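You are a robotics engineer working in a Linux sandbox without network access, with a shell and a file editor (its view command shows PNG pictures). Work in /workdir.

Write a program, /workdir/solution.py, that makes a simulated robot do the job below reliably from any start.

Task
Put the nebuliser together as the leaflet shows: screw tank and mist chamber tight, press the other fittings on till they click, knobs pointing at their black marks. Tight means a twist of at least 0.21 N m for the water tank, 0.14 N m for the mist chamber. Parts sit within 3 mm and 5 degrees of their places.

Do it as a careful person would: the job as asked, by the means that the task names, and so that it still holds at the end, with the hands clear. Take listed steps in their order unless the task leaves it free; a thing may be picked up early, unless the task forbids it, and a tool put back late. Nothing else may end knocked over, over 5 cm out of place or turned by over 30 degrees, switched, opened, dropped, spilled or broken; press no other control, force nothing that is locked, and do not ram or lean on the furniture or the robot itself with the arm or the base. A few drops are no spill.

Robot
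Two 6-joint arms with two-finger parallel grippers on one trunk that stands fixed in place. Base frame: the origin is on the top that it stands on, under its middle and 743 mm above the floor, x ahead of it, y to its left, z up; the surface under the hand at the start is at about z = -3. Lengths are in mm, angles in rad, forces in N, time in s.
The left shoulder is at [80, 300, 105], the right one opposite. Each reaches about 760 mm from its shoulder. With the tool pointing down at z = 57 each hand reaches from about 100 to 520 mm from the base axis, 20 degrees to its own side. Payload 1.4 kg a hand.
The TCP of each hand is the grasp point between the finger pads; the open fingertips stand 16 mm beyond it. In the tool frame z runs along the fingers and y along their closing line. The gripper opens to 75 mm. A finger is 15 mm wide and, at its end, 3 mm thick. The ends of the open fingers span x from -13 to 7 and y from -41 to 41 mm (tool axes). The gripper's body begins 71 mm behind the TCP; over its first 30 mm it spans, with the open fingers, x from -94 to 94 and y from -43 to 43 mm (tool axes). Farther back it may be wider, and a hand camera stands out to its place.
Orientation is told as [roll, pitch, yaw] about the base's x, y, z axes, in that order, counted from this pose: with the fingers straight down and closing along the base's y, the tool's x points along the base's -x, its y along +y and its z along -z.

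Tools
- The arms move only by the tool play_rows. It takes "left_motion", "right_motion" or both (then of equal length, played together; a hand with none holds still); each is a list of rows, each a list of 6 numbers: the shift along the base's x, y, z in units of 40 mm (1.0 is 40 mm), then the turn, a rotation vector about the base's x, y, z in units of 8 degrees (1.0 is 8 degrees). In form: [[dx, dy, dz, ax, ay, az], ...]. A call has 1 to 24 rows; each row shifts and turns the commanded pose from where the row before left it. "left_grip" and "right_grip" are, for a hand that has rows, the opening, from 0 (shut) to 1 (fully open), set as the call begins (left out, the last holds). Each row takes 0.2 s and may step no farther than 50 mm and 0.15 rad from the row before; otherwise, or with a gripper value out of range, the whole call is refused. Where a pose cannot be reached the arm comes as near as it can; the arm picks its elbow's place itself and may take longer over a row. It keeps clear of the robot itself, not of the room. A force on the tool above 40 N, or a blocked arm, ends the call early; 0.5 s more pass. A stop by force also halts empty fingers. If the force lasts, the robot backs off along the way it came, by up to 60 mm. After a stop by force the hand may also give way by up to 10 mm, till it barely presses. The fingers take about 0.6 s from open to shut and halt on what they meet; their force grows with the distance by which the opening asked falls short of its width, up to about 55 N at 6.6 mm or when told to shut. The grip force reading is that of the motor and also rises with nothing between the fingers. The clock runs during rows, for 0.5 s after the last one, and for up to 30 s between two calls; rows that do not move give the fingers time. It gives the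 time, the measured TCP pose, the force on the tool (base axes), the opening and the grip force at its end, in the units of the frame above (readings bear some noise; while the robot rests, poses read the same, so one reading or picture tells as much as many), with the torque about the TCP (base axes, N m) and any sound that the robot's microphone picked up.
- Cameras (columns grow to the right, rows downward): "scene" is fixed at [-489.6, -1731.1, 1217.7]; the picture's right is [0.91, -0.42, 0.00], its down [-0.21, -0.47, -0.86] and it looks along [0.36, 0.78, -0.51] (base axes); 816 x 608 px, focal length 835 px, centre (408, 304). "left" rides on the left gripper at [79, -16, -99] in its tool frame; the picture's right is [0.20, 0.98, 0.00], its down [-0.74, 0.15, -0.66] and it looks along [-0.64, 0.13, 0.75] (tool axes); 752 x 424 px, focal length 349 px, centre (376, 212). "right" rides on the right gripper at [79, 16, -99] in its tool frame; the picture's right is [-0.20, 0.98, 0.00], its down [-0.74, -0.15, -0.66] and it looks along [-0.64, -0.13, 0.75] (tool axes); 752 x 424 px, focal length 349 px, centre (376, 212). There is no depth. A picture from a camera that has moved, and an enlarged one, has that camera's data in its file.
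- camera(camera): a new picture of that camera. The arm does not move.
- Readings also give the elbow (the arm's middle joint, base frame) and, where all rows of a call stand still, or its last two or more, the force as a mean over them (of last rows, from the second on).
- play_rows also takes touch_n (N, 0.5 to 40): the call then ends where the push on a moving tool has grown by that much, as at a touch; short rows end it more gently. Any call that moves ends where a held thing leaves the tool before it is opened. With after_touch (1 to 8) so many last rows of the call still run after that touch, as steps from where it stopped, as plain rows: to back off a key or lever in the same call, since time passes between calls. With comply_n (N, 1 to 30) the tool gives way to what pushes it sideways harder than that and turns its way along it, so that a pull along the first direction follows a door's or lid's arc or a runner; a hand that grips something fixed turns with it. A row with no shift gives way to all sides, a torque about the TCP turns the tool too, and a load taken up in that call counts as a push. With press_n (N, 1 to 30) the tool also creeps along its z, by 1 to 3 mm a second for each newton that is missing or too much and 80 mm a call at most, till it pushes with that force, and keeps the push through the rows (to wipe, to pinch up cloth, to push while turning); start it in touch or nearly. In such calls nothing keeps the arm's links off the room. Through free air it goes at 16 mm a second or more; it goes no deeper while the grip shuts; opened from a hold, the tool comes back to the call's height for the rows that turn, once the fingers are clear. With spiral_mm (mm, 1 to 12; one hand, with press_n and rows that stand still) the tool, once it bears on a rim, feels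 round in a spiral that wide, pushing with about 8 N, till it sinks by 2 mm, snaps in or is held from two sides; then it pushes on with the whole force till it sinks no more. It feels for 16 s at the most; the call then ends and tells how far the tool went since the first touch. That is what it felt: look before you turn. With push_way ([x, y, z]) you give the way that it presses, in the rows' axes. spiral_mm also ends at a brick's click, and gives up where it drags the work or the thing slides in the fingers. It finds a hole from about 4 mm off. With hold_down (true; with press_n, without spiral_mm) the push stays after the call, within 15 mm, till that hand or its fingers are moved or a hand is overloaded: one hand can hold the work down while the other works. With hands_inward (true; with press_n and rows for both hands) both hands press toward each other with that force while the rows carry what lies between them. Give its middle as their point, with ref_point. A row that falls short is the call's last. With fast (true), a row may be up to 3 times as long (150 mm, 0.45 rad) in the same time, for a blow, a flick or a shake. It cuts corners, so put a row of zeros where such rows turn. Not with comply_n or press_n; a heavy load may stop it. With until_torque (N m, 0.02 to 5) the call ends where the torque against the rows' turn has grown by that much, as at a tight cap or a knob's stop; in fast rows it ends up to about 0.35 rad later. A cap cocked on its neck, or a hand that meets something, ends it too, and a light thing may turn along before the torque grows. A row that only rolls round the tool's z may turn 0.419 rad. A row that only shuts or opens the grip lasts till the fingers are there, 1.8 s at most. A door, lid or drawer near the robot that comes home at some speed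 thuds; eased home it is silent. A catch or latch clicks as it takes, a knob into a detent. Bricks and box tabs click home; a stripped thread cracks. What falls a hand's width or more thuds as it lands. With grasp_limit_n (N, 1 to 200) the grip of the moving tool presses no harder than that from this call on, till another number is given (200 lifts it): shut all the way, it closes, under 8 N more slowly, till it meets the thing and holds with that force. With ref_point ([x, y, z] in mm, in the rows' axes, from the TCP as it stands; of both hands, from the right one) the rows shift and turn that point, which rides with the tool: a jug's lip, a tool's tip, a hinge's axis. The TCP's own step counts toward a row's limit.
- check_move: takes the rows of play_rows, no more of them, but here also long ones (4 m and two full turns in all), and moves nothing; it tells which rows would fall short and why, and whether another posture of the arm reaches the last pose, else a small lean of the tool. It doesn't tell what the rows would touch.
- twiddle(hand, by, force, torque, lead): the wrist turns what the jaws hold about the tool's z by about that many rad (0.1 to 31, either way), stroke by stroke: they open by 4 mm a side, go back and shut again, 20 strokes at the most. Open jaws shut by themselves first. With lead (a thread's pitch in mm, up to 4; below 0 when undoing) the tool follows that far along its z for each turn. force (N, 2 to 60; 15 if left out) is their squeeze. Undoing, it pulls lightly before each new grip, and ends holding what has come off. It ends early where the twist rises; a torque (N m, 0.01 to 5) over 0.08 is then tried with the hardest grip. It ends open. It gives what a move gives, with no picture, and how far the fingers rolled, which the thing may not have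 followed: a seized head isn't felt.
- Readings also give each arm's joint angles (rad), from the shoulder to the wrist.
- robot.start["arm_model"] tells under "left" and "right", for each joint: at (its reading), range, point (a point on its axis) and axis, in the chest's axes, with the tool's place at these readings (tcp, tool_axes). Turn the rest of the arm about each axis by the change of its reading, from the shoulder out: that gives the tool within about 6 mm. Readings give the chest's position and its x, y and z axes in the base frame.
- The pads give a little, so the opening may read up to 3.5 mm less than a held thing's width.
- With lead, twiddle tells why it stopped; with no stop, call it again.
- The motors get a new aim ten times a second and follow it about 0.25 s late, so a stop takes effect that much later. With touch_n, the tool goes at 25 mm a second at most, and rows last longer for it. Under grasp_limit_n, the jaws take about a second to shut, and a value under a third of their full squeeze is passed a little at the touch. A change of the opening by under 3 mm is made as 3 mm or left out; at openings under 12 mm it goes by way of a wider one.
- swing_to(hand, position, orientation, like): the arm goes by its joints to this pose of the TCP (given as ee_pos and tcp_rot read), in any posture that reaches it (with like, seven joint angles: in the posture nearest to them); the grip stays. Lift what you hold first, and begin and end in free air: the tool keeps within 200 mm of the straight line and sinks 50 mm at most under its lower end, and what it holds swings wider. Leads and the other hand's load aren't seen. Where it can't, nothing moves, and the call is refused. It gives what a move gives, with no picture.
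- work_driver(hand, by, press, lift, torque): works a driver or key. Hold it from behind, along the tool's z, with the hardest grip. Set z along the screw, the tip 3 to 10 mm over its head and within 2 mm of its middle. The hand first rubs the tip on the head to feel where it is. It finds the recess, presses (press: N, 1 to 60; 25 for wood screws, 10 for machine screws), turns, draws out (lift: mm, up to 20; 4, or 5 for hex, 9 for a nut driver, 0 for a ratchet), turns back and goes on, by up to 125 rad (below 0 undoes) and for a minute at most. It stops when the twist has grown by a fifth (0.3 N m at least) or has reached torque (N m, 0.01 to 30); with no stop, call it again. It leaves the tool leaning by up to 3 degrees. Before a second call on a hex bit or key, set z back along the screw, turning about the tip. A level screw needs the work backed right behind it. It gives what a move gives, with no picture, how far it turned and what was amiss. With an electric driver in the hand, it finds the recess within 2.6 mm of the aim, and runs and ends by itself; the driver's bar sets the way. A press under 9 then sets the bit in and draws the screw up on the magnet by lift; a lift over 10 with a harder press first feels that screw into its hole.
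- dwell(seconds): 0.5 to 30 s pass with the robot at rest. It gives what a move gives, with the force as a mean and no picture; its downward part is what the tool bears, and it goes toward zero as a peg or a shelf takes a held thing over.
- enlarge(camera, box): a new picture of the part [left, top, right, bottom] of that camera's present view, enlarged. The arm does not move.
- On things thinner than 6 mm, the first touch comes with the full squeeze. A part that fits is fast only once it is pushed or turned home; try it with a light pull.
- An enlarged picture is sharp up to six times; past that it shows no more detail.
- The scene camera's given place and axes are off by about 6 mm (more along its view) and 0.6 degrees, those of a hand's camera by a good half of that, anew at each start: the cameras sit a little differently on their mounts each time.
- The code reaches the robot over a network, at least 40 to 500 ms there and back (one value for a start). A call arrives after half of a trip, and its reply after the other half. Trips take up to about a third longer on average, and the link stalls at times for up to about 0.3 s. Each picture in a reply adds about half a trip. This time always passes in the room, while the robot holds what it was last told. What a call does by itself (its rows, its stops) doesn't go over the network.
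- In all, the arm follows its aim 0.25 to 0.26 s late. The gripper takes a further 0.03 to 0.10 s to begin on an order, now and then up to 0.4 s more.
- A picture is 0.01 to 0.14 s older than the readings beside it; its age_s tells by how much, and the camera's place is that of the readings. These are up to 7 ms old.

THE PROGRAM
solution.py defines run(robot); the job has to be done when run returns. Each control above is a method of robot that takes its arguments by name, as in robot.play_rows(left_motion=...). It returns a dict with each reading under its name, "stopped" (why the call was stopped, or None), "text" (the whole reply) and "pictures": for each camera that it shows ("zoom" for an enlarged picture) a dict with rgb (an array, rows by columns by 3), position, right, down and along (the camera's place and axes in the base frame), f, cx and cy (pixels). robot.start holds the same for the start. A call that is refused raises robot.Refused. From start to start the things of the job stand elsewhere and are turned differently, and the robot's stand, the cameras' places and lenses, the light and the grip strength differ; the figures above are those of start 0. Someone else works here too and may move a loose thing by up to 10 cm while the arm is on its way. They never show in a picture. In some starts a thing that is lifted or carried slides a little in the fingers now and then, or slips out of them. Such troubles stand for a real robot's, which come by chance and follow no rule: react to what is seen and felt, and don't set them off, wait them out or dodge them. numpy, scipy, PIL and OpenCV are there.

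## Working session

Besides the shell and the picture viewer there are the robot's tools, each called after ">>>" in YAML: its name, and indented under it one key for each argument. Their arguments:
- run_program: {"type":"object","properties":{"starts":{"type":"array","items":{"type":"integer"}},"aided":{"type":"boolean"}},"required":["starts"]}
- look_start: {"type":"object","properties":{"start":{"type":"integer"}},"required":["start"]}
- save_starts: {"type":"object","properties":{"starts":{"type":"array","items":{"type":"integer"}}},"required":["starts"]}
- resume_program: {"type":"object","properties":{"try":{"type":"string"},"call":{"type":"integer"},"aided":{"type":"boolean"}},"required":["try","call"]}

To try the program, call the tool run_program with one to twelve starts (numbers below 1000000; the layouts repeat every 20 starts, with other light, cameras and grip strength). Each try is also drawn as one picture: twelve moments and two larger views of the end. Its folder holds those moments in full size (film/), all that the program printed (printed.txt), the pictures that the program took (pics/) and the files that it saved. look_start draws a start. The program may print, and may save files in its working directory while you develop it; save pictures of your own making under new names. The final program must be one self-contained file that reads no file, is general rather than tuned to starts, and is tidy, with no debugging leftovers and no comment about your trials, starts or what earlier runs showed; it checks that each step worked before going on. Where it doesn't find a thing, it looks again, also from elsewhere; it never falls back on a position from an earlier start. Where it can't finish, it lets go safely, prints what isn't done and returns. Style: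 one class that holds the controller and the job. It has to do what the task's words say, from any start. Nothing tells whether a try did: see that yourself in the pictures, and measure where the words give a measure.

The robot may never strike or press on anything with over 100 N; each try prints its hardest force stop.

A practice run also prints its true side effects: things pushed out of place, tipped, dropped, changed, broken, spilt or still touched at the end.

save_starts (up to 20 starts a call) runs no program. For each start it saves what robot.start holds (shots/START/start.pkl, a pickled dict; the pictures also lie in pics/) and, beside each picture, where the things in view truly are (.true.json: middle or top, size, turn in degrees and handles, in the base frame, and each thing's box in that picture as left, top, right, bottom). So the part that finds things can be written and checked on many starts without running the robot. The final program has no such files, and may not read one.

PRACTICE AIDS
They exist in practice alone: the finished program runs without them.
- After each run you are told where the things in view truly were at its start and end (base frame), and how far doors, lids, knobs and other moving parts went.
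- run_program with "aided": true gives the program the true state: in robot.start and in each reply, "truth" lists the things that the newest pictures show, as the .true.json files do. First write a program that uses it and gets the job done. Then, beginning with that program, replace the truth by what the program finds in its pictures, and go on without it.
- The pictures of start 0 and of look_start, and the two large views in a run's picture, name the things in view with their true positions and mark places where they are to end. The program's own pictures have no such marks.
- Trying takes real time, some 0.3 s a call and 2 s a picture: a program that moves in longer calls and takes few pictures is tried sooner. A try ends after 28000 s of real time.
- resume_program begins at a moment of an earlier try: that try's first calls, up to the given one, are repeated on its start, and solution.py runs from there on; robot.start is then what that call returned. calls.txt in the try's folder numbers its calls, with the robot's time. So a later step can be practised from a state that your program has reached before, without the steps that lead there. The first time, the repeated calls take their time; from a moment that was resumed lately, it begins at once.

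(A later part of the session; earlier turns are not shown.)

>>> run_program:
  starts: [91,86,93,99]
  aided: true

```text
start 91: the program ran to its end; ended at 576 s after 302 calls; force stops 0; side effects: none; picture: runs/043_start91/film.png
truly, at the start (base frame, mm): nebuliser unit middle [351.0, 107.0, 24.0], turned 68.0 degrees; dose cup middle [352.0, 365.0, 13.0], turned -101.0 degrees; mist baffle middle [419.0, 410.0, 21.0], turned -101.0 degrees; air filter middle [217.0, -161.0, 8.0], turned -100.0 degrees; water tank middle [485.0, 451.0, 15.0], turned -101.0 degrees; mist chamber middle [374.0, 477.0, 25.0], turned -101.0 degrees; pleated tube middle [465.0, 343.0, 16.0], turned -101.0 degrees; mouthpiece middle [350.0, -117.0, 10.0], turned -100.0 degrees; filter cover middle [239.0, -92.0, 10.0], turned -100.0 degrees; battery pack middle [336.0, -241.0, 19.0], turned -80.0 degrees; timer knob middle [192.0, -230.0, 3.0], turned -75.0 degrees; mist knob middle [263.0, -241.0, 3.0], turned -135.0 degrees; chamber tray middle [418.0, 406.0, -1.0], turned -101.0 degrees; controls tray middle [277.0, -172.0, -3.0], turned -100.0 degrees; nebuliser leaflet middle [579.0, 37.0, 124.0], turned -104.0 degrees
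truly, at the end (base frame, mm): nebuliser unit middle [351.0, 107.0, 24.0], turned 68.0 degrees; dose cup middle [352.0, 365.0, 13.0], turned -101.0 degrees; mist baffle middle [419.0, 410.0, 21.0], turned -101.0 degrees; air filter middle [222.0, -157.0, 8.0], turned -101.0 degrees; water tank middle [485.0, 451.0, 15.0], turned -101.0 degrees; mist chamber middle [374.0, 477.0, 25.0], turned -101.0 degrees; pleated tube middle [465.0, 343.0, 16.0], turned -101.0 degrees; mouthpiece middle [361.0, -129.0, 10.0], turned 60.0 degrees; filter cover middle [246.0, -88.0, 10.0], turned -101.0 degrees; battery pack middle [340.0, -237.0, 19.0], turned -81.0 degrees; timer knob middle [197.0, -226.0, 3.0], turned -76.0 degrees; mist knob middle [268.0, -237.0, 3.0], turned -136.0 degrees; controls tray middle [283.0, -168.0, -3.0], turned -101.0 degrees; chamber tray middle [418.0, 406.0, -1.0], turned -101.0 degrees; nebuliser leaflet middle [579.0, 37.0, 124.0], turned -104.0 degrees

start 86: the program ran to its end; ended at 121 s after 61 calls; force stops 0; side effects: none; picture: runs/043_start86/film.png
truly, at the start (base frame, mm): nebuliser unit middle [326.0, -35.0, 31.0], turned -180.0 degrees; dose cup middle [243.0, 196.0, 19.0], turned -77.0 degrees; mist baffle middle [291.0, 271.0, 28.0], turned -77.0 degrees; air filter middle [349.0, -285.0, 14.0], turned -77.0 degrees; water tank middle [340.0, 341.0, 21.0], turned -77.0 degrees; mist chamber middle [216.0, 319.0, 33.0], turned -77.0 degrees; pleated tube middle [366.0, 223.0, 23.0], turned -77.0 degrees; mouthpiece middle [459.0, -189.0, 16.0], turned -77.0 degrees; filter cover middle [343.0, -209.0, 16.0], turned -77.0 degrees; battery pack middle [496.0, -313.0, 26.0], turned -57.0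 degrees; timer knob middle [353.0, -361.0, 9.0], turned -52.0 degrees; mist knob middle [426.0, -343.0, 9.0], turned -112.0 degrees; controls tray middle [412.0, -271.0, 2.0], turned -77.0 degrees; chamber tray middle [292.0, 266.0, 3.0], turned -77.0 degrees; nebuliser leaflet middle [586.0, 50.0, 128.0], turned -77.0 degrees
truly, at the end (base frame, mm): nebuliser unit middle [326.0, -35.0, 31.0], turned -180.0 degrees; dose cup middle [243.0, 196.0, 19.0], turned -77.0 degrees; mist baffle middle [291.0, 271.0, 28.0], turned -77.0 degrees; air filter middle [349.0, -285.0, 14.0], turned -77.0 degrees; water tank middle [340.0, 341.0, 21.0], turned -77.0 degrees; mist chamber middle [216.0, 319.0, 33.0], turned -77.0 degrees; pleated tube middle [366.0, 223.0, 23.0], turned -77.0 degrees; mouthpiece middle [459.0, -189.0, 16.0], turned -77.0 degrees; filter cover middle [343.0, -209.0, 16.0], turned -77.0 degrees; battery pack middle [496.0, -313.0, 26.0], turned -57.0 degrees; timer knob middle [353.0, -361.0, 9.0], turned -52.0 degrees; mist knob middle [426.0, -343.0, 9.0], turned -112.0 degrees; chamber tray middle [292.0, 266.0, 3.0], turned -77.0 degrees; controls tray middle [412.0, -271.0, 2.0], turned -77.0 degrees

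start 93: the program ran to its end; ended at 1574 s after 742 calls; force stops 0; side effects: none; picture: runs/043_start93/film.png
truly, at the start (base frame, mm): nebuliser unit middle [330.0, 126.0, 27.0], turned 45.0 degrees; dose cup middle [327.0, 365.0, 17.0], turned -112.0 degrees; mist baffle middle [401.0, 396.0, 25.0], turned -112.0 degrees; air filter middle [234.0, -158.0, 12.0], turned -102.0 degrees; water tank middle [472.0, 422.0, 19.0], turned -112.0 degrees; mist chamber middle [370.0, 469.0, 29.0], turned -112.0 degrees; pleated tube middle [431.0, 322.0, 20.0], turned -112.0 degrees; mouthpiece middle [357.0, -120.0, 15.0], turned -102.0 degrees; filter cover middle [256.0, -95.0, 14.0], turned -102.0 degrees; battery pack middle [342.0, -233.0, 23.0], turned -82.0 degrees; timer knob middle [209.0, -221.0, 8.0], turned -77.0 degrees; mist knob middle [275.0, -232.0, 8.0], turned -137.0 degrees; chamber tray middle [399.0, 391.0, 3.0], turned -112.0 degrees; controls tray middle [289.0, -169.0, 2.0], turned -102.0 degrees; nebuliser leaflet middle [581.0, 56.0, 128.0], turned -101.0 degrees
truly, at the end (base frame, mm): nebuliser unit middle [330.0, 126.0, 27.0], turned 45.0 degrees; dose cup middle [327.0, 365.0, 17.0], turned -112.0 degrees; mist baffle middle [401.0, 396.0, 25.0], turned -112.0 degrees; air filter middle [235.0, -157.0, 12.0], turned -102.0 degrees; water tank middle [472.0, 422.0, 19.0], turned -112.0 degrees; mist chamber middle [370.0, 469.0, 29.0], turned -112.0 degrees; pleated tube middle [431.0, 322.0, 20.0], turned -112.0 degrees; mouthpiece middle [395.0, -115.0, 13.0], turned 78.0 degrees; filter cover middle [258.0, -94.0, 14.0], turned -102.0 degrees; battery pack middle [344.0, -233.0, 23.0], turned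 -82.0 degrees; mist knob middle [276.0, -232.0, 8.0], turned -137.0 degrees; controls tray middle [291.0, -169.0, 2.0], turned -102.0 degrees; chamber tray middle [399.0, 391.0, 3.0], turned -112.0 degrees; nebuliser leaflet middle [588.0, 55.0, 128.0], turned -99.0 degrees

start 99: the program ran to its end; ended at 137 s after 68 calls; force stops 0; side effects: none; picture: runs/043_start99/film.png
truly, at the start (base frame, mm): nebuliser unit middle [277.0, -107.0, 24.0], turned 49.0 degrees; dose cup middle [214.0, 127.0, 14.0], turned -78.0 degrees; mist baffle middle [260.0, 197.0, 21.0], turned -78.0 degrees; air filter middle [326.0, -384.0, 9.0], turned -77.0 degrees; water tank middle [307.0, 262.0, 16.0], turned -78.0 degrees; mist chamber middle [190.0, 243.0, 26.0], turned -78.0 degrees; pleated tube middle [329.0, 151.0, 17.0], turned -78.0 degrees; mouthpiece middle [428.0, -295.0, 11.0], turned -77.0 degrees; filter cover middle [321.0, -314.0, 11.0], turned -77.0 degrees; battery pack middle [463.0, -409.0, 20.0], turned -57.0 degrees; timer knob middle [330.0, -455.0, 4.0], turned -52.0 degrees; mist knob middle [398.0, -437.0, 4.0], turned -112.0 degrees; controls tray middle [385.0, -371.0, -2.0], turned -77.0 degrees; chamber tray middle [261.0, 192.0, -1.0], turned -78.0 degrees; nebuliser leaflet middle [557.0, -50.0, 124.0], turned -77.0 degrees
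truly, at the end (base frame, mm): nebuliser unit middle [277.0, -107.0, 24.0], turned 49.0 degrees; dose cup middle [214.0, 127.0, 14.0], turned -78.0 degrees; mist baffle middle [260.0, 197.0, 21.0], turned -78.0 degrees; air filter middle [326.0, -384.0, 9.0], turned -77.0 degrees; water tank middle [307.0, 262.0, 16.0], turned -78.0 degrees; mist chamber middle [190.0, 243.0, 26.0], turned -78.0 degrees; pleated tube middle [329.0, 151.0, 17.0], turned -78.0 degrees; mouthpiece middle [428.0, -295.0, 11.0], turned -77.0 degrees; filter cover middle [321.0, -314.0, 11.0], turned -77.0 degrees; battery pack middle [463.0, -409.0, 20.0], turned -57.0 degrees; timer knob middle [330.0, -455.0, 4.0], turned -52.0 degrees; mist knob middle [398.0, -437.0, 4.0], turned -112.0 degrees; chamber tray middle [261.0, 192.0, -1.0], turned -78.0 degrees; controls tray middle [385.0, -371.0, -2.0], turned -77.0 degrees; nebuliser leaflet middle [557.0, -50.0, 124.0], turned -77.0 degrees
```

```bash
cd /workdir; for d in runs/043_*; do echo == $d; grep -h "TIP\|plan \|FALSE\|Error\|Setback\|^   #" $d/printed.txt | cut -c1-130; done
```

```text
== runs/043_start86
TIP no way
== runs/043_start91
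TIP made [342.0, -139.0, 8.0] -51.0 47 @ 72
  plan mouthpiece right cost 15.85 tilt 10.0 w 28.0 relay 0.5 s
TIP after [357.0, -126.0, 10.0] 0.0 0 @ 110
TIP made [341.0, -136.0, 8.0] -117.0 47 @ 125
  plan mouthpiece right cost 16.2 tilt 10.0 w 28.1 relay 0.5 s
TIP after [358.0, -126.0, 10.0] 0.0 0 @ 150
TIP made [332.0, -121.0, 8.0] -118.0 47 @ 167
  plan mouthpiece right cost 16.17 tilt 10.0 w 28.1 relay 0.5 s
TIP after [358.0, -127.0, 10.0] 1.0 0 @ 196
TIP made [366.0, -141.0, 8.0] 10.0 47 @ 214
  plan mouthpiece right cost 4.62 tilt 25.0 w 28.1 relay 0.5 s
TIP after [361.0, -127.0, 10.0] 58.0 0 @ 248
TIP made [366.0, -149.0, 8.0] 22.0 47 @ 266
FALSE mouthpiece #284 [-15.0, 14.0, 12.0] 10.0
  plan mouthpiece right cost 4.17 tilt 20.0 w 28.1 relay 0.5 s
TIP after [361.0, -129.0, 10.0] 60.0 0 @ 301
== runs/043_start93
TIP made [339.0, -143.0, 12.0] -14.0 47 @ 78
  plan mouthpiece right cost 15.87 tilt 10.0 w 27.6 relay 0.5 s
TIP after [368.0, -129.0, 15.0] 1.0 0 @ 112
TIP made [369.0, -105.0, 12.0] 165.0 47 @ 129
  plan mouthpiece left cost 0.46 tilt 25.0 w 27.6  0.1 s
TIP believed upright
TIP after [369.0, -105.0, 12.0] 165.0 47 @ 134
TIP made [360.0, -99.0, 12.0] -173.0 47 @ 157
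  plan mouthpiece right cost 4.86 tilt 30.0 w 27.6 relay 0.5 s
TIP after [370.0, -131.0, 15.0] 62.0 0 @ 181
   #195 None ['the right forearm leant on something, up to 6 N']
TIP made [381.0, -124.0, 12.0] 73.0 47 @ 199
  plan mouthpiece right cost 5.09 tilt 35.0 w 27.6 relay 0.5 s
   #210 None ['the right forearm leant on something, up to 8 N']
TIP after [371.0, -129.0, 15.0] 57.0 0 @ 226
TIP made [395.0, -115.0, 13.0] 78.0 90 @ 246
TIP setback not found: mouthpiece
TIP setback not found: mouthpiece
TIP setback not found: mouthpiece
TIP setback not found: mouthpiece
TIP after [395.0, -115.0, 13.0] 78.0 90 @ 738
== runs/043_start99
TIP no way
```

```bash
cd /workdir; ls; ls old src dev | head -120; diff -r old/src_ctx9 src
```

```text
dev
old
pics
runs
shots
solution.py
src
start0
dev:
__pycache__
_all.py
bench.pkl
bench.py
body.pkl
bsee.py
build.sh
calib.py
chk41.py
core.py
crop.py
det.pkl
det_out.pkl
drift.py
drop.py
exp.py
fit_006_start2_unit.pkl
fit_006_start9_unit.pkl
full.py
gf.py
gr.py
harness.py
jl.py
ky.py
kz.py
leaf.py
mkbench.py
mv.py
p.sh
plays.py
q.sh
rep.py
resume.sh
rig.py
see.py
setb.py
sh.py
slid.py
st.py
sum.py
t_align.py
t_align2.py
t_body.py
t_cover.py
t_det.py
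t_det2.py
t_det3.py
t_fing.py
t_fing2.py
t_hy.py
t_id.py
t_ik.py
t_kin.py
t_kin2.py
t_lag.py
t_lens.py
t_parts.py
t_plan.py
t_res.py
t_side.py
t_slip.py
t_slip2.py
t_stiff.py
t_tip.py
t_tmp.py
t_unit.py
t_yaw.py
tip.py
truths.py
tw.py
util.py
w.py
whole.py
yw.py
yw2.py

old:
calib_old.py
solution_035.py
solution_041.py
src_ctx3
src_ctx4
src_ctx5
src_ctx6
src_ctx7
src_ctx8a
src_ctx9

src:
a_geometry.py
b_shapes.py
c_vision.py
d_arm.py
e_parts.py
f_belief.py
g_motion.py
h_find.py
i_job.py
diff -r old/src_ctx9/e_parts.py src/e_parts.py
39c39
< YAWS, TILTS = np.radians(np.arange(0, 360, 7.5)), np.radians(np.arange(5, 51, 5))
---
> YAWS, TILTS = np.radians(np.arange(0, 360, 7.5)), np.radians(np.r_[-20, -15, -10, 5:51:5])
41a42
> ON_SPOUT = pose([0, 0, 10.8], rot([0.83, 0, 0]))  # how the mouthpiece lies when it has tipped over
diff -r old/src_ctx9/f_belief.py src/f_belief.py
116c116
<         slot = self.slots[key]
---
>         slot, errors = self.slots[key], np.diag(doubt)
118,119c118,121
<             doubt = [*doubt[:5], 1e-4]
<         self.covariance[slot, slot] += np.square(doubt)
---
>             errors[5, 5] = 1e-4
>         if key in self.carried_by("table"):  # also a tipped part can only slide and turn on the table
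>             errors = errors @ np.kron(np.eye(2), self.anchors[key][1][:3, :3])
>         self.covariance[np.ix_(slot, slot)] += errors.T @ errors
diff -r old/src_ctx9/h_find.py src/h_find.py
3,4c3,4
<     def sightings(self, view, name):
<         """Poses at which the view may show the thing standing on the table, the likeliest first."""
---
>     def sightings(self, view, name, lie):
>         """Poses at which the view may show the thing lying in that way on the table, the likeliest first."""
16c16
<         mounted = np.array([pose()] + [pose(PARTS[thing].seat) for thing in self.carried_by(name)])
---
>         mounted = np.array([lie] + [pose(PARTS[thing].seat) for thing in self.carried_by(name)])
28c28
<                 found.append((scores.max(), pose(middle + shifts[scores.argmax()], rot_z(yaw))))
---
>                 found.append((scores.max(), pose(middle + shifts[scores.argmax()], rot_z(yaw)) @ lie))
80c80,83
<         for frame in self.sightings(view, name):
---
>         frames = self.sightings(view, name, pose())
>         if name == "mouthpiece" and name in self.anchors:  # whatever moved it may have tipped it
>             frames += self.sightings(view, name, ON_SPOUT)
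>         for frame in frames:
diff -r old/src_ctx9/i_job.py src/i_job.py
41c41
<             cost += (min(SIDES[hand] * top[1] + 100, 0) / 100) ** 2
---
>             cost += (min(SIDES[hand] * top[1] + 100, 0) / 100) ** 2 + 5 * (TILTS < 0)
65a66,67
>         if self.frame(name)[2, 2] < 0.8:  # a tipped part is stood up first
>             legs[0].cost = np.inf
```

```bash
cd /workdir; cp old/solution_041.py solution.py; wc -l src/*.py; cat src/a_geometry.py src/b_shapes.py src/c_vision.py
```

```text
  143 src/a_geometry.py
  106 src/b_shapes.py
  295 src/c_vision.py
  191 src/d_arm.py
   63 src/e_parts.py
  230 src/f_belief.py
  164 src/g_motion.py
  151 src/h_find.py
  349 src/i_job.py
 1692 total
"""Assembles the nebuliser with two arms, guided by fitting its parts' shapes to the pictures.

Lengths are in mm and angles in rad. A pose is a 4x4 matrix.
"""
from contextlib import suppress
from functools import cache
from itertools import product
from types import SimpleNamespace

import cv2
import numpy as np
from scipy.spatial import cKDTree
from scipy.spatial.transform import Rotation

# ---------------------------------------------------------------- geometry

UP = np.array([0.0, 0.0, 1.0])
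FINGERS_DOWN = np.diag([-1.0, 1.0, -1.0])
norm = np.linalg.norm


def rot(vector):
    return cv2.Rodrigues(np.array(vector, float))[0]


def rot_z(angle):
    return rot([0, 0, angle])


def turn_of(matrix):
    return Rotation.from_matrix(matrix).as_rotvec()


def pose(place=(0, 0, 0), axes=None):
    result = np.eye(4)
    result[:3, 3] = place
    if axes is not None:
        result[:3, :3] = axes
    return result


def nudge(six):
    """The pose given by a shift and a rotation vector."""
    return pose(six[:3], rot(six[3:]))


def inverse(frame):
    return np.linalg.inv(frame)


def apply(frame, points):
    return np.asarray(points, float) @ frame[:3, :3].T + frame[:3, 3]


def unit_length(vectors):
    return vectors / np.maximum(norm(vectors, axis=-1, keepdims=True), 1e-9)


def spread(counts):
    """For groups of the given sizes: each member's group and its rank in it."""
    group = np.repeat(np.arange(len(counts)), counts)
    return group, np.arange(len(group)) - (np.cumsum(counts) - counts)[group]


# ---------------------------------------------------------------- shapes

PAINTS = {
    "ground": (95, 95, 99), "white": (150, 150, 150), "grey": (105, 107, 112), "steel": (75, 76, 79),
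    "black": (26, 26, 27), "finger": (38, 38, 38), "clear": (112, 114, 120), "navy": (24, 34, 64),
    "water": (58, 82, 118), "green": (30, 84, 46), "red": (112, 24, 26), "blue": (30, 62, 114),
    "yellow": (140, 116, 50), "orange": (145, 72, 20), "teal": (26, 88, 98), "label": (96, 70, 14),
}
PAINT = {name: index for index, name in enumerate(PAINTS)}


def skin(rings, paints, closed=False):
    """The surface over a stack of outlines; a paint holds from its outline to the next."""
    rings = np.array(rings, float)
    count, size = rings.shape[:2]
    here = np.arange(count * size).reshape(count, size)
    ahead = np.roll(here, -1, axis=1)
    points = rings.reshape(-1, 3)
    faces = np.stack([here[:-1], ahead[:-1], ahead[1:], here[1:]], -1).reshape(-1, 4)
    corner = points[faces]
    normals = unit_length(np.cross(corner[:, 2] - corner[:, 0], corner[:, 3] - corner[:, 1]))
    paint = np.repeat([PAINT[name] for name in paints[:count - 1]], size)
    face = here[:-1]
    around = np.stack([here, ahead, np.vstack([face[:1], face]), np.vstack([face, face[-1:]])], -1)
    along = np.stack([face, here[1:], face, np.roll(face, 1, axis=1)], -1)
    edges = np.vstack([around[:count - closed].reshape(-1, 4), along.reshape(-1, 4)])
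    real = norm(normals, axis=1) > 0.5
    edges = edges[(norm(points[edges[:, 0]] - points[edges[:, 1]], axis=1) > 1e-6) & real[edges[:, 2:]].all(1)]
    one, other = edges[:, 2], edges[:, 3]
    sharp = (one == other) | (paint[one] != paint[other]) | ((normals[one] * normals[other]).sum(1) < 0.85)
    return SimpleNamespace(points=points, faces=faces, normals=normals, paint=paint, edges=edges, sharp=sharp)


def join(*meshes):
    first_point = np.cumsum([0] + [len(mesh.points) for mesh in meshes])
    first_face = np.cumsum([0] + [len(mesh.faces) for mesh in meshes])
    whole = SimpleNamespace(**{key: np.concatenate([getattr(mesh, key) for mesh in meshes])
                               for key in ("points", "normals", "paint", "sharp")})
    whole.faces = np.vstack([mesh.faces + p for mesh, p in zip(meshes, first_point)])
    whole.edges = np.vstack([mesh.edges + [p, p, f, f] for mesh, p, f in zip(meshes, first_point, first_face)])
    return whole


def turned(paint, profile, at=(0, 0), sides=48):
    """A round body from (radius, height) pairs that run up its outside and down its inside."""
    angle = np.arange(sides) * 2 * np.pi / sides
    rings = [np.c_[at[0] + r * np.cos(angle), at[1] + r * np.sin(angle), np.full(sides, z)] for r, z in profile]
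    return skin(rings, [paint] * len(profile) if isinstance(paint, str) else paint)


def boxy(paint, core, profile, at=(0, 0), steps=7):
    """A profile led round a rectangle of half sides `core`; one step gives square corners."""
    arc = np.linspace(0, np.pi / 2, steps)
    quarter = np.c_[np.cos(arc), np.sin(arc)] if steps > 1 else np.ones((1, 2))
    signs = np.repeat([(1, 1), (-1, 1), (-1, -1), (1, -1)], steps, axis=0)
    outward = signs * np.vstack([quarter, quarter[::-1]] * 2)
    rings = [np.c_[at + signs * core + r * outward, np.full(len(signs), z)] for r, z in profile]
    return skin(rings, [paint] * len(profile) if isinstance(paint, str) else paint)


def patch(paint, outline):
    """A flat strip, its outline given anticlockwise."""
    outline = np.array(outline, float)
    return skin([outline, (outline + outline[::-1]) / 2], [paint], closed=True)


def plain(mesh):
    """The same surface without edges to look for."""
    mesh.edges, mesh.sharp = mesh.edges[:0], mesh.sharp[:0]
    return mesh


def block(paint, core, profile):
    """A boxy body with a flat top."""
    sides = boxy(paint, core, profile)
    rim = sides.points.reshape(len(profile), -1, 3)[-1]
    return join(sides, plain(patch(paint if isinstance(paint, str) else paint[-1], rim)))


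def unit_shape():
    deck, socket, well, bay = 50, (-64, 0), (12, 30), (76, 30)
    pieces = [
        block(["navy", "white", "white"], (92.98, 45.98),
              [(21.74, 3.87), (22.06, 14.01), (22.06, 44.74), (18.06, deck)]),
        turned("navy", [(32.79, deck), (32.79, 61.55), (30.93, 61.55), (28.62, 58.01), (28.62, deck)], socket),
        turned("steel", [(10.94, deck + 1e-1), (0, deck + 1e-1)], socket, 32),
        turned("navy", [(18.12, deck), (18.12, 63.16), (16.0, 63.16), (14.74, 61.1), (14.74, deck)], well),
        boxy("navy", (25.43, 13.37), [(3.43, deck), (3.43, 67.37), (1.59, 67.37), (0, 64.78), (0, deck)], bay, 1)]
    sweep = np.linspace(-0.68, 1.16, 12)
    for x, paint in ((12, "orange"), (76, "teal")):
        middle = np.array([x, -34, deck + 1e-1])
        arc = np.c_[np.cos(sweep), np.sin(sweep), 0 * sweep]
        pieces += [turned("grey", [(3.95, deck), (3.95, 61.38), (0, 61.38)], middle[:2], 16),
                   patch(paint, middle + np.vstack([20.23 * arc, 17.3 * arc[::-1]])),
                   patch("black", middle + [(-3.47, 23.99, 0), (0, 16.14, 0), (3.47, 23.99, 0)])]
    return join(*pieces)


def tank_shape():
    return turned("water", [(26, 0), (28.06, 3.1), (28.06, 31.9), (25.9, 32.1), (25.9, 40.8), (24.2, 41.7),
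                            (22.9, 40.8), (22.9, 3.5), (0, 3.5)])


def cup_shape():
    return turned("green", [(17.28, 0), (22.26, 20.96), (22.26, 26.3), (25.7, 26.3), (25.7, 27.76), (22.26, 27.76),
                            (22.26, 38), (20.27, 38), (19.14, 35.94), (19.14, 20.96), (14.96, 3.1), (0, 3.1)])


def baffle_shape():
    return turned("red", [(14.1, 1.0), (14.1, 2.55), (2.85, 2.55), (2.85, 29.9), (15.0, 29.9), (15.0, 31.9),
                          (5.95, 37.3), (5.95, 52.45), (5.0, 54.0), (0, 54.0)], sides=36)


def chamber_shape():
    return turned(["grey", "clear", "clear", "white", "white", "white", "grey", "clear"],
                  [(29.8, 0), (29.8, 15.3), (29.75, 35.65), (11.05, 49.9), (11.05, 61.8), (9.65, 64.0), (7.9, 64.0),
                   (7.9, 49.9), (0, 49.9)])


def filter_shape():
    return turned("yellow", [(12.6, 0), (14, 2.2), (14, 25.64), (12.5, 28), (0, 28)])


def battery_shape():
    label = np.array([(-20, -13.2, 23.2), (20, -13.2, 23.2), (20, -13.2, 44), (-20, -13.2, 44)])
    body = block("black", (22, 10),
                 [(0, 0), (1.5, 0.4), (2.6, 1.5), (3, 3), (3, 47), (2.6, 48.5), (1.5, 49.6), (0, 50)])
    body.sharp[:] = False
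    return join(body, patch("label", label), patch("label", label * [-1, -1, 1]))


def cover_shape():
    rings = [(r, 32) for r in (20.7, 15.1, 13.45, 10.07, 8.38, 5.07, 3.35, 0)]
    return turned(["grey"] * 2 + ["grey", "black"] * 4, [(22, 0), (22, 29.5)] + rings)


def knob_shape(paint):
    return join(turned(paint, [(14.03, 0), (14.03, 15.45), (12.48, 17.7), (0, 17.7)]),
                boxy("white", (0, 4.27), [(1.5, 18.0), (1.5, 18.25), (0, 18.25)], (0, 6.79), 1))


def tube_shape():
    return turned("blue", [(14.7, 0), (14.7, 29.3), (11.05, 32.0), (11.05, 42.7), (9.6, 45.0), (7.9, 45.0),
                           (7.9, 0)])


def mouthpiece_shape():
    angle = np.arange(24) * np.pi / 12
    spout = pose([0, 0, 23.33], rot([-0.12, 0, 0]))
    ovals = [apply(spout, np.c_[a * np.cos(angle), np.full(24, -y), b * np.sin(angle)])
             for a, b, y in ((11.03, 8.7, 8), (13.01, 4.15, 36.61), (10.82, 2.67, 36.61), (0, 0, 36.61))]
    return join(turned("white", [(14.75, 0), (14.75, 25.81), (10.71, 31.8), (0, 31.8)]),
                skin(ovals, ["white", "white", "black"]))


def finger_shape(side):
    """One finger in the tool's frame, its pad at y = 0."""
    cuts = ((-62, 7, -95, 3.5, 26.2), (-55.28, 7, -95, 3.5, 26.2), (-38, 7, -52.98, 2.45, 18.95),
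            (-9.92, 7, -28.47, 0.6, 7.15), (16, 7, -4.72, -0.35, 2.55))
    rings = [[(front, side * inner, z), (front, side * outer, z), (back, side * outer, z),
              (back, side * inner, z)][::side] for z, front, back, inner, outer in cuts]
    return join(skin(rings, ["finger"] * 4), plain(patch("finger", rings[-1])))


SHAPES = {
    "unit": unit_shape(), "water tank": tank_shape(), "dose cup": cup_shape(), "mist baffle": baffle_shape(),
    "mist chamber": chamber_shape(), "air filter": filter_shape(), "battery pack": battery_shape(),
    "filter cover": cover_shape(), "timer knob": knob_shape("orange"), "mist knob": knob_shape("teal"),
    "pleated tube": tube_shape(), "mouthpiece": mouthpiece_shape(),
    "finger+": finger_shape(1), "finger-": finger_shape(-1),
    "palm": plain(block("finger", (51, 62), [(1, -90), (1, -62)])),
}
SHAPES["palm"].points[:, 0] -= 44
POINTER = np.linspace((0, 2.5, 18.4), (0, 11.5, 18.4), 12)


def pieces_of(hand):
    return [(hand, piece) for piece in ("finger+", "finger-", "palm")]


def shapes_of(names):
    """The meshes of things and of the hands' pieces."""
    return [SHAPES[name[1] if isinstance(name, tuple) else name] for name in names]


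# ---------------------------------------------------------------- pictures

EDGE_NOISE = 2.0  # pixels; more than an edge point's scatter, since neighbours err together
FAIR_FIT, GOOD_FIT, SURE_FIT = 0.38, 0.45, 0.53


def looks(rgb):
    """Log brightness and two hue values, the latter the same in light and shade."""
    rgb = np.asarray(rgb, np.float32)
    red, green, blue = rgb[..., 0], rgb[..., 1], rgb[..., 2]
    level = (red + green + blue) / 3 + 8
    return np.stack([np.log(level), (red - green) / level, ((red + green) / 2 - blue) / level], -1)


LOOKS = looks(list(PAINTS.values()))
HUE_SLACK = np.float32([{"ground": 0.2, "clear": 0.2, "navy": 0.16, "black": 0.15}.get(name, 0.1) for name in PAINTS])


def develop(picture):
    """A camera's reply as a view with even brightness and no colour cast."""
    rgb = cv2.GaussianBlur(np.asarray(picture["rgb"], np.float32), (0, 0), 0.6)
    pixels = rgb[::6, ::6].reshape(-1, 3)
    level = pixels.mean(1)
    light = pixels[level >= np.percentile(level, 60)]
    cast = np.median(light / (light.mean(1, keepdims=True) + 1e-3), axis=0)
    rgb *= (135 / (np.percentile(level, 92) + 1) / np.maximum(cast, 0.2)).astype(np.float32)
    axes = Rotation.from_matrix(np.array([picture["right"], picture["down"], picture["along"]]).T).as_matrix()
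    return SimpleNamespace(rgb=rgb, f=float(picture["f"]), centre=np.array([picture["cx"], picture["cy"]]) - 0.5,
                           told=pose(picture["position"], axes))


def shrunk(view, factor):
    if factor <= 1:
        return view
    rows, columns = (size // factor for size in view.rgb.shape[:2])
    rgb = cv2.resize(view.rgb[:rows * factor, :columns * factor], (columns, rows), interpolation=cv2.INTER_AREA)
    return SimpleNamespace(rgb=rgb, f=view.f / factor, centre=(view.centre + 0.5) / factor - 0.5)


def project(view, points):
    return view.centre + view.f * points[..., :2] / np.maximum(points[..., 2:], 1)


def inside(view, pixels, margin=0):
    return ((pixels >= margin) & (pixels <= np.array(view.rgb.shape[1::-1]) - 1 - margin)).all(-1)


def sample(image, pixels):
    """The image's values at a table of pixels."""
    return cv2.remap(image, pixels.astype(np.float32), None, cv2.INTER_LINEAR, borderMode=cv2.BORDER_REPLICATE)


def stage(view, meshes, frames):
    """The faces that look toward the camera, of meshes posed in the camera's frame."""
    corners, planes, paints, owners, bodies = [], [], [], [], []
    for index, (mesh, frame) in enumerate(zip(meshes, frames)):
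        points, normals = apply(frame, mesh.points), mesh.normals @ inverse(frame[:3, :3])
        offset = (normals * points[mesh.faces[:, 0]]).sum(1)
        front = offset < -1e-6
        shown = front & (points[mesh.faces, 2].min(1) > 8)
        corners.append(project(view, points)[mesh.faces[shown]])
        planes.append(normals[shown] / offset[shown, None])
        paints.append(mesh.paint[shown])
        owners.append(np.full(shown.sum(), index))
        bodies.append((points, front))
    return SimpleNamespace(corners=np.concatenate(corners), planes=np.concatenate(planes), bodies=bodies,
                           paint=np.concatenate(paints + [[0]]), owner=np.concatenate(owners + [[-1]]))


def first_hit(view, scene, pixels):
    """The nearest face (-1 for none) and its depth at each pixel."""
    low, high = scene.corners.min(1), scene.corners.max(1)
    order = np.argsort(pixels[:, 0])
    columns, rows = pixels[order].T
    begin = np.searchsorted(columns, low[:, 0])
    face, rank = spread(np.searchsorted(columns, high[:, 0]) - begin)
    ray = begin[face] + rank
    near = (rows[ray] >= low[face, 1]) & (rows[ray] <= high[face, 1])
    face, ray = face[near], order[ray[near]]
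    arms = scene.corners[face] - pixels[ray, None]
    ahead = np.roll(arms, -1, axis=1)
    within = (arms[..., 0] * ahead[..., 1] - arms[..., 1] * ahead[..., 0] <= 1e-6).all(1)
    face, ray = face[within], ray[within]
    plane = scene.planes[face]
    depth = 1 / np.maximum((plane[:, :2] * (pixels[ray] - view.centre)).sum(1) / view.f + plane[:, 2], 1e-6)
    back_to_front = np.argsort(-depth)
    nearest, distance = np.full(len(pixels), -1), np.full(len(pixels), np.inf)
    nearest[ray[back_to_front]], distance[ray[back_to_front]] = face[back_to_front], depth[back_to_front]
    return nearest, distance


def visible_edges(view, meshes, frames, wanted, gap, margin=3):
    """Points every `gap` pixels on the edges that the wanted meshes show, with the paint on both sides."""
    scene = stage(view, meshes, frames)
    found = []
    for index in wanted:
        mesh, (points, front) = meshes[index], scene.bodies[index]
        one, other = front[mesh.edges[:, 2]], front[mesh.edges[:, 3]]
        drawn = ((one != other) | (mesh.sharp & one)) & (points[mesh.edges[:, :2], 2].min(1) > 15)
        edges = mesh.edges[drawn]
        run = project(view, points[edges[:, 1]]) - project(view, points[edges[:, 0]])
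        length = norm(run, axis=1)
        ends = np.cumsum(length)
        marks = np.arange(gap / 2, length.sum() - 1e-6, gap)
        edge = np.searchsorted(ends, marks)
        share = ((ends[edge] - marks) / length[edge])[:, None]
        local = share * mesh.points[edges[edge, 0]] + (1 - share) * mesh.points[edges[edge, 1]]
        sides = edges[edge, 2:].T
        border = (one != other)[drawn][edge] | (sides[0] == sides[1]) | (mesh.paint[sides[0]] != mesh.paint[sides[1]])
        found.append((np.full(len(edge), index), local, apply(frames[index], local),
                      unit_length(run[edge, ::-1] * [1, -1]), border))
    body, local, point, normal, border = (np.concatenate(column) for column in zip(*found))
    pixel = project(view, point)
    keep = np.flatnonzero(inside(view, pixel, margin))
    probes = pixel[keep] + np.array([0, -1.5, 1.5])[:, None, None] * normal[keep]
    face, depth = (value.reshape(3, -1) for value in first_hit(view, scene, probes.reshape(-1, 2)))
    seen = depth[0] > point[keep, 2] - 0.6
    keep, paint = keep[seen], scene.paint[face[1:, seen]]
    bold = (paint[0] != paint[1]) & border[keep]
    if bold.any():
        clear = bold | (cKDTree(pixel[keep[bold]]).query(pixel[keep])[0] > 4.5)
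        keep, paint = keep[clear], paint[:, clear]
    return SimpleNamespace(body=body[keep], local=local[keep], point=point[keep], pixel=pixel[keep],
                           normal=normal[keep], paint=paint)


def hue_match(seen, paint):
    """How well (0 to 1) a hue suits a paint, which may look paler or deeper than it is."""
    red, yellow = LOOKS[paint, 1], LOOKS[paint, 2]
    depth = np.clip((seen[..., 1] * red + seen[..., 2] * yellow) / (red ** 2 + yellow ** 2 + 1e-6), 0.45, 1.4)
    miss = (seen[..., 1] - depth * red) ** 2 + (seen[..., 2] - depth * yellow) ** 2
    slack = HUE_SLACK[paint] + 0.22 * depth * np.hypot(red, yellow)
    return 1 / (1 + (miss / (2 * slack ** 2)) ** 2)


def edge_match(before, after, paint):
    """How well (0 to 1) the looks on the two sides of edges suit their paints."""
    first, second = paint[0][:, None], paint[1][:, None]
    step, wanted = after - before, LOOKS[second] - LOOKS[first]
    hue = np.hypot(wanted[..., 1], wanted[..., 2])
    by_hue, by_light = hue > 0.3, abs(wanted[..., 0]) > 0.75
    hue_step = (step[..., 1] * wanted[..., 1] + step[..., 2] * wanted[..., 2]) * (by_hue / (hue ** 2 + 1e-6))
    light_step = step[..., 0] * (by_light / (wanted[..., 0] + 1e-6))
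    right_way = np.where(by_hue | by_light, np.clip(3 * np.maximum(hue_step, light_step), 0.04, 1), 0.8)
    return right_way * (0.1 + 0.9 * hue_match(before, first)) * (0.1 + 0.9 * hue_match(after, second))


def edge_scores(image, pixels, normals, paint):
    """How much the image of looks has the expected edge at each of a table of pixels."""
    across, along = 1.2 * normals, normals[..., ::-1] * np.float32([1.2, -1.2])
    before, after = sample(image, pixels - across), sample(image, pixels + across)
    step, skew = after - before, sample(image, pixels + along) - sample(image, pixels - along)
    contrast, skew = (np.einsum("...k,...k", change, change) for change in (step, skew))
    return edge_match(before, after, paint) * contrast / (contrast + 6 * skew + 0.008)


def telling(edges):
    """Weights of edge points; those between two paints count most."""
    return np.where(edges.paint[0] != edges.paint[1], 1.0, 0.3).astype(np.float32)


def find_edges(view, edges, reach):
    """The likeliest places of each edge point along its normal: offsets and their weights."""
    offsets = np.arange(-reach - 3, reach + 4)
    line = edges.pixel[:, None] + offsets[:, None] * edges.normal[:, None]
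    tangent = edges.normal[:, None, ::-1] * [1, -1]
    strips = [sample(view.rgb, line + side * tangent) for side in (-1.5, 0, 1.5)]
    profile, skew = sum(strips) / 3, (strips[2] - strips[0]) * 2 / 9
    skew = norm(skew[:, 2:-4] + skew[:, 3:-3] + skew[:, 4:-2], axis=2)
    slope = norm(profile[:, 2:] - profile[:, :-2], axis=2)
    left, middle, right = slope[:, 1:-3], slope[:, 2:-2], slope[:, 3:-1]
    peak = (middle >= left) & (middle > right)
    place = offsets[3:-3] + np.clip((right - left) / (2 * (2 * middle - left - right) + 1e-6), -0.5, 0.5)
    seen = looks(profile)
    weight = peak * edge_match(seen[:, 1:-5], seen[:, 5:-1], edges.paint) * middle ** 2 / (middle ** 2 + 100)
    weight *= np.exp(-(skew / (0.35 * middle + 2)) ** 2)
    best = np.argsort(-weight, axis=1)[:, :4]
    return np.take_along_axis(place, best, 1), np.take_along_axis(weight, best, 1)


def edge_slopes(view, edges, slopes, directions):
    """Pixels that each edge point goes along its direction for a unit change of each unknown."""
    x, y, z = edges.point.T
    pull = np.c_[directions, -(directions[:, 0] * x + directions[:, 1] * y) / z] * (view.f / z)[:, None]
    lever = (pull[:, :, None] * np.c_[edges.local, np.ones(len(z))][:, None]).reshape(-1, 12)
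    result = np.zeros((len(z), slopes.shape[0]))
    for body in np.unique(edges.body):
        own = edges.body == body
        result[own] = lever[own] @ slopes[:, body, :3].reshape(-1, 12).T
    return result


def widened(scores):
    """Score maps in which every ridge is a pixel broader on each side."""
    return np.maximum(scores, 0.85 * cv2.dilate(scores.reshape(-1, scores.shape[-1]), None).reshape(scores.shape))


def edge_flow(view, edges, slopes):
    """Pixels that each edge point goes along the columns and the rows for a unit change of each unknown."""
    return np.array([edge_slopes(view, edges, slopes, np.tile(way, (len(edges.body), 1))) for way in np.eye(2)])


def search_edges(view, edges, slopes, drawn_at, random):
    """The likeliest unknowns. Many guesses climb the edge scores, which sharpen as fewer guesses are left."""
    some = np.linspace(0, len(edges.body) - 1, min(len(edges.body), 200)).astype(int)
    flow, weights = edge_flow(view, edges, slopes)[:, some].astype(np.float32), telling(edges)[some]
    reach = int(min(3.5 * norm(flow, axis=2).mean(1).max() + 2, 36))
    shifts = np.mgrid[-reach:reach + 1, -reach:reach + 1].reshape(2, -1).T
    pixels, normals = np.float32(edges.pixel[some, None] + shifts), np.float32(edges.normal[some, None])
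    maps = edge_scores(looks(view.rgb), pixels, normals, edges.paint[:, some]).reshape(len(some), 2 * reach + 1, -1)
    maps = [np.pad(maps.astype(np.float32), ((0, 0), (4, 4), (4, 4)))]
    for _ in range(3):
        maps.append(widened(maps[-1]))
    side = maps[0].shape[1]

    def rating(guesses, blur):
        column, row = np.clip(flow @ np.float32(guesses - drawn_at).T + side / 2, 0, side - 1).astype(np.int32)
        scores = maps[blur].take((np.arange(len(some), dtype=np.int32)[:, None] * side + column) * side + row)
        return weights @ scores / weights.sum() - 0.002 * (guesses ** 2).sum(1)

    across = np.einsum("nk,knu->nu", edges.normal[some], flow)
    stiffness, modes = np.linalg.eigh(across.T @ across / len(some))
    guesses = drawn_at * random.random((6000, 1)) + 1.2 * random.normal(size=(6000, len(slopes)))
    scores = rating(guesses, 3)
    for blur, count in ((3, 300), (2, 200), (2, 120), (1, 80), (1, 50), (1, 30), (0, 20), (0, 10)):
        steps = random.normal(size=(count, 3000 // count, len(slopes))) / np.sqrt(3 + 3 * stiffness / (blur + 0.6) ** 2)
        steps[:, 0] = 0
        tried = guesses[np.argsort(-scores)[:count], None] + steps @ modes.T
        scores = rating(tried.reshape(-1, len(slopes)), blur).reshape(count, -1)
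        guesses, scores = tried[np.arange(count), scores.argmax(1)], scores.max(1)
    return guesses[scores.argmax()]


def snap_edges(view, edges, slopes, guess, noise):
    """Draws the edges onto those of the picture nearby. Gives the unknowns, their information and the quality."""
    places, weights = find_edges(view, edges, 5)
    slope, step = edge_slopes(view, edges, slopes, edges.normal), np.zeros(len(guess))
    for blur in (2.0, 1.5, 1.2, 1.0, 0.8, 0.7, 0.7):
        near = weights * np.exp(-0.5 * ((places - (slope @ step)[:, None]) / blur) ** 2)
        total = near.sum(1)
        aim, trust = (near * places).sum(1) / (total + 1e-9), total / (total + 0.12)
        weighted = slope.T * trust / noise ** 2
        certainty = np.eye(len(guess)) + weighted @ slope
        step = np.linalg.solve(certainty, weighted @ aim - guess)
    quality = trust @ telling(edges) / (telling(edges).sum() + 2)
    return SimpleNamespace(guess=guess + step, certainty=certainty, quality=quality)


def fit_edges(view, edges_at, slopes):
    """Fits unknowns of unit variance from coarse to fine, anew from each result till two agree."""
    guess, random = np.zeros(len(slopes)), np.random.default_rng(0)
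    edges = edges_at(guess, view, 5)
    fits = [SimpleNamespace(guess=guess, certainty=np.eye(len(guess)), quality=0.0)]
    if len(edges.body) < 8:
        return fits[0]
    doubt = np.sqrt((edge_slopes(view, edges, slopes, edges.normal) ** 2).sum(1).mean())
    coarse = int(np.clip(min(max(doubt / 3, 2), np.ptp(edges.pixel, axis=0).mean() / 45), 1, 6))
    levels = [shrunk(view, factor) for factor in [coarse] + [2] * (coarse > 2) + [1, 1]]
    while len(fits) < 3 or (len(fits) < 5 and norm(fits[-1].guess - fits[-2].guess) > 0.3):
        edges = edges_at(guess, levels[0], 1.5)
        if len(edges.body) < 8:
            break
        guess = search_edges(levels[0], edges, slopes, guess, random)
        for level in levels:
            edges = edges_at(guess, level, 3 if level is view else 2)
            if len(edges.body) < 8:
                break
            fit = snap_edges(level, edges, slopes, guess, EDGE_NOISE * level.f / view.f)
            guess = fit.guess
        fits.append(fit if len(edges.body) >= 8 else fits[0])
    return max(fits, key=lambda fit: fit.quality - 0.002 * fit.guess @ fit.guess)


def scanner(view, hidden):
    """A function that rates edges (0 to 1) at each of many shifts in space, by the pixels that aren't hidden."""
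    image, free = looks(view.rgb), 1 - cv2.dilate(hidden, None, iterations=2, borderValue=1)
    pixels = np.float32(np.indices(free.shape)[::-1].transpose(1, 2, 0))

    @cache
    def scores(direction, before, after):
        normal = np.float32([np.cos(direction * np.pi / 8), np.sin(direction * np.pi / 8)])
        return widened(np.float32(edge_scores(image, pixels, normal, np.array([[before], [after]])) * free))

    def rate(edges, shifts):
        some = np.linspace(0, len(edges.body) - 1, min(len(edges.body), 90)).astype(int)
        spots = project(view, np.float32(edges.point[some, None]) + np.float32(shifts)) + 0.5
        column, row = np.clip(spots, 0, pixels[-1, -1]).astype(int).transpose(2, 0, 1)
        directions = np.round(np.arctan2(*edges.normal[some].T[::-1]) * 8 / np.pi).astype(int) % 16
        found = [scores(*kind).take(spot)
                 for *kind, spot in zip(directions, *edges.paint[:, some], row * free.shape[1] + column)]
        return np.average(found, axis=0, weights=telling(edges)[some])

    return rate
```

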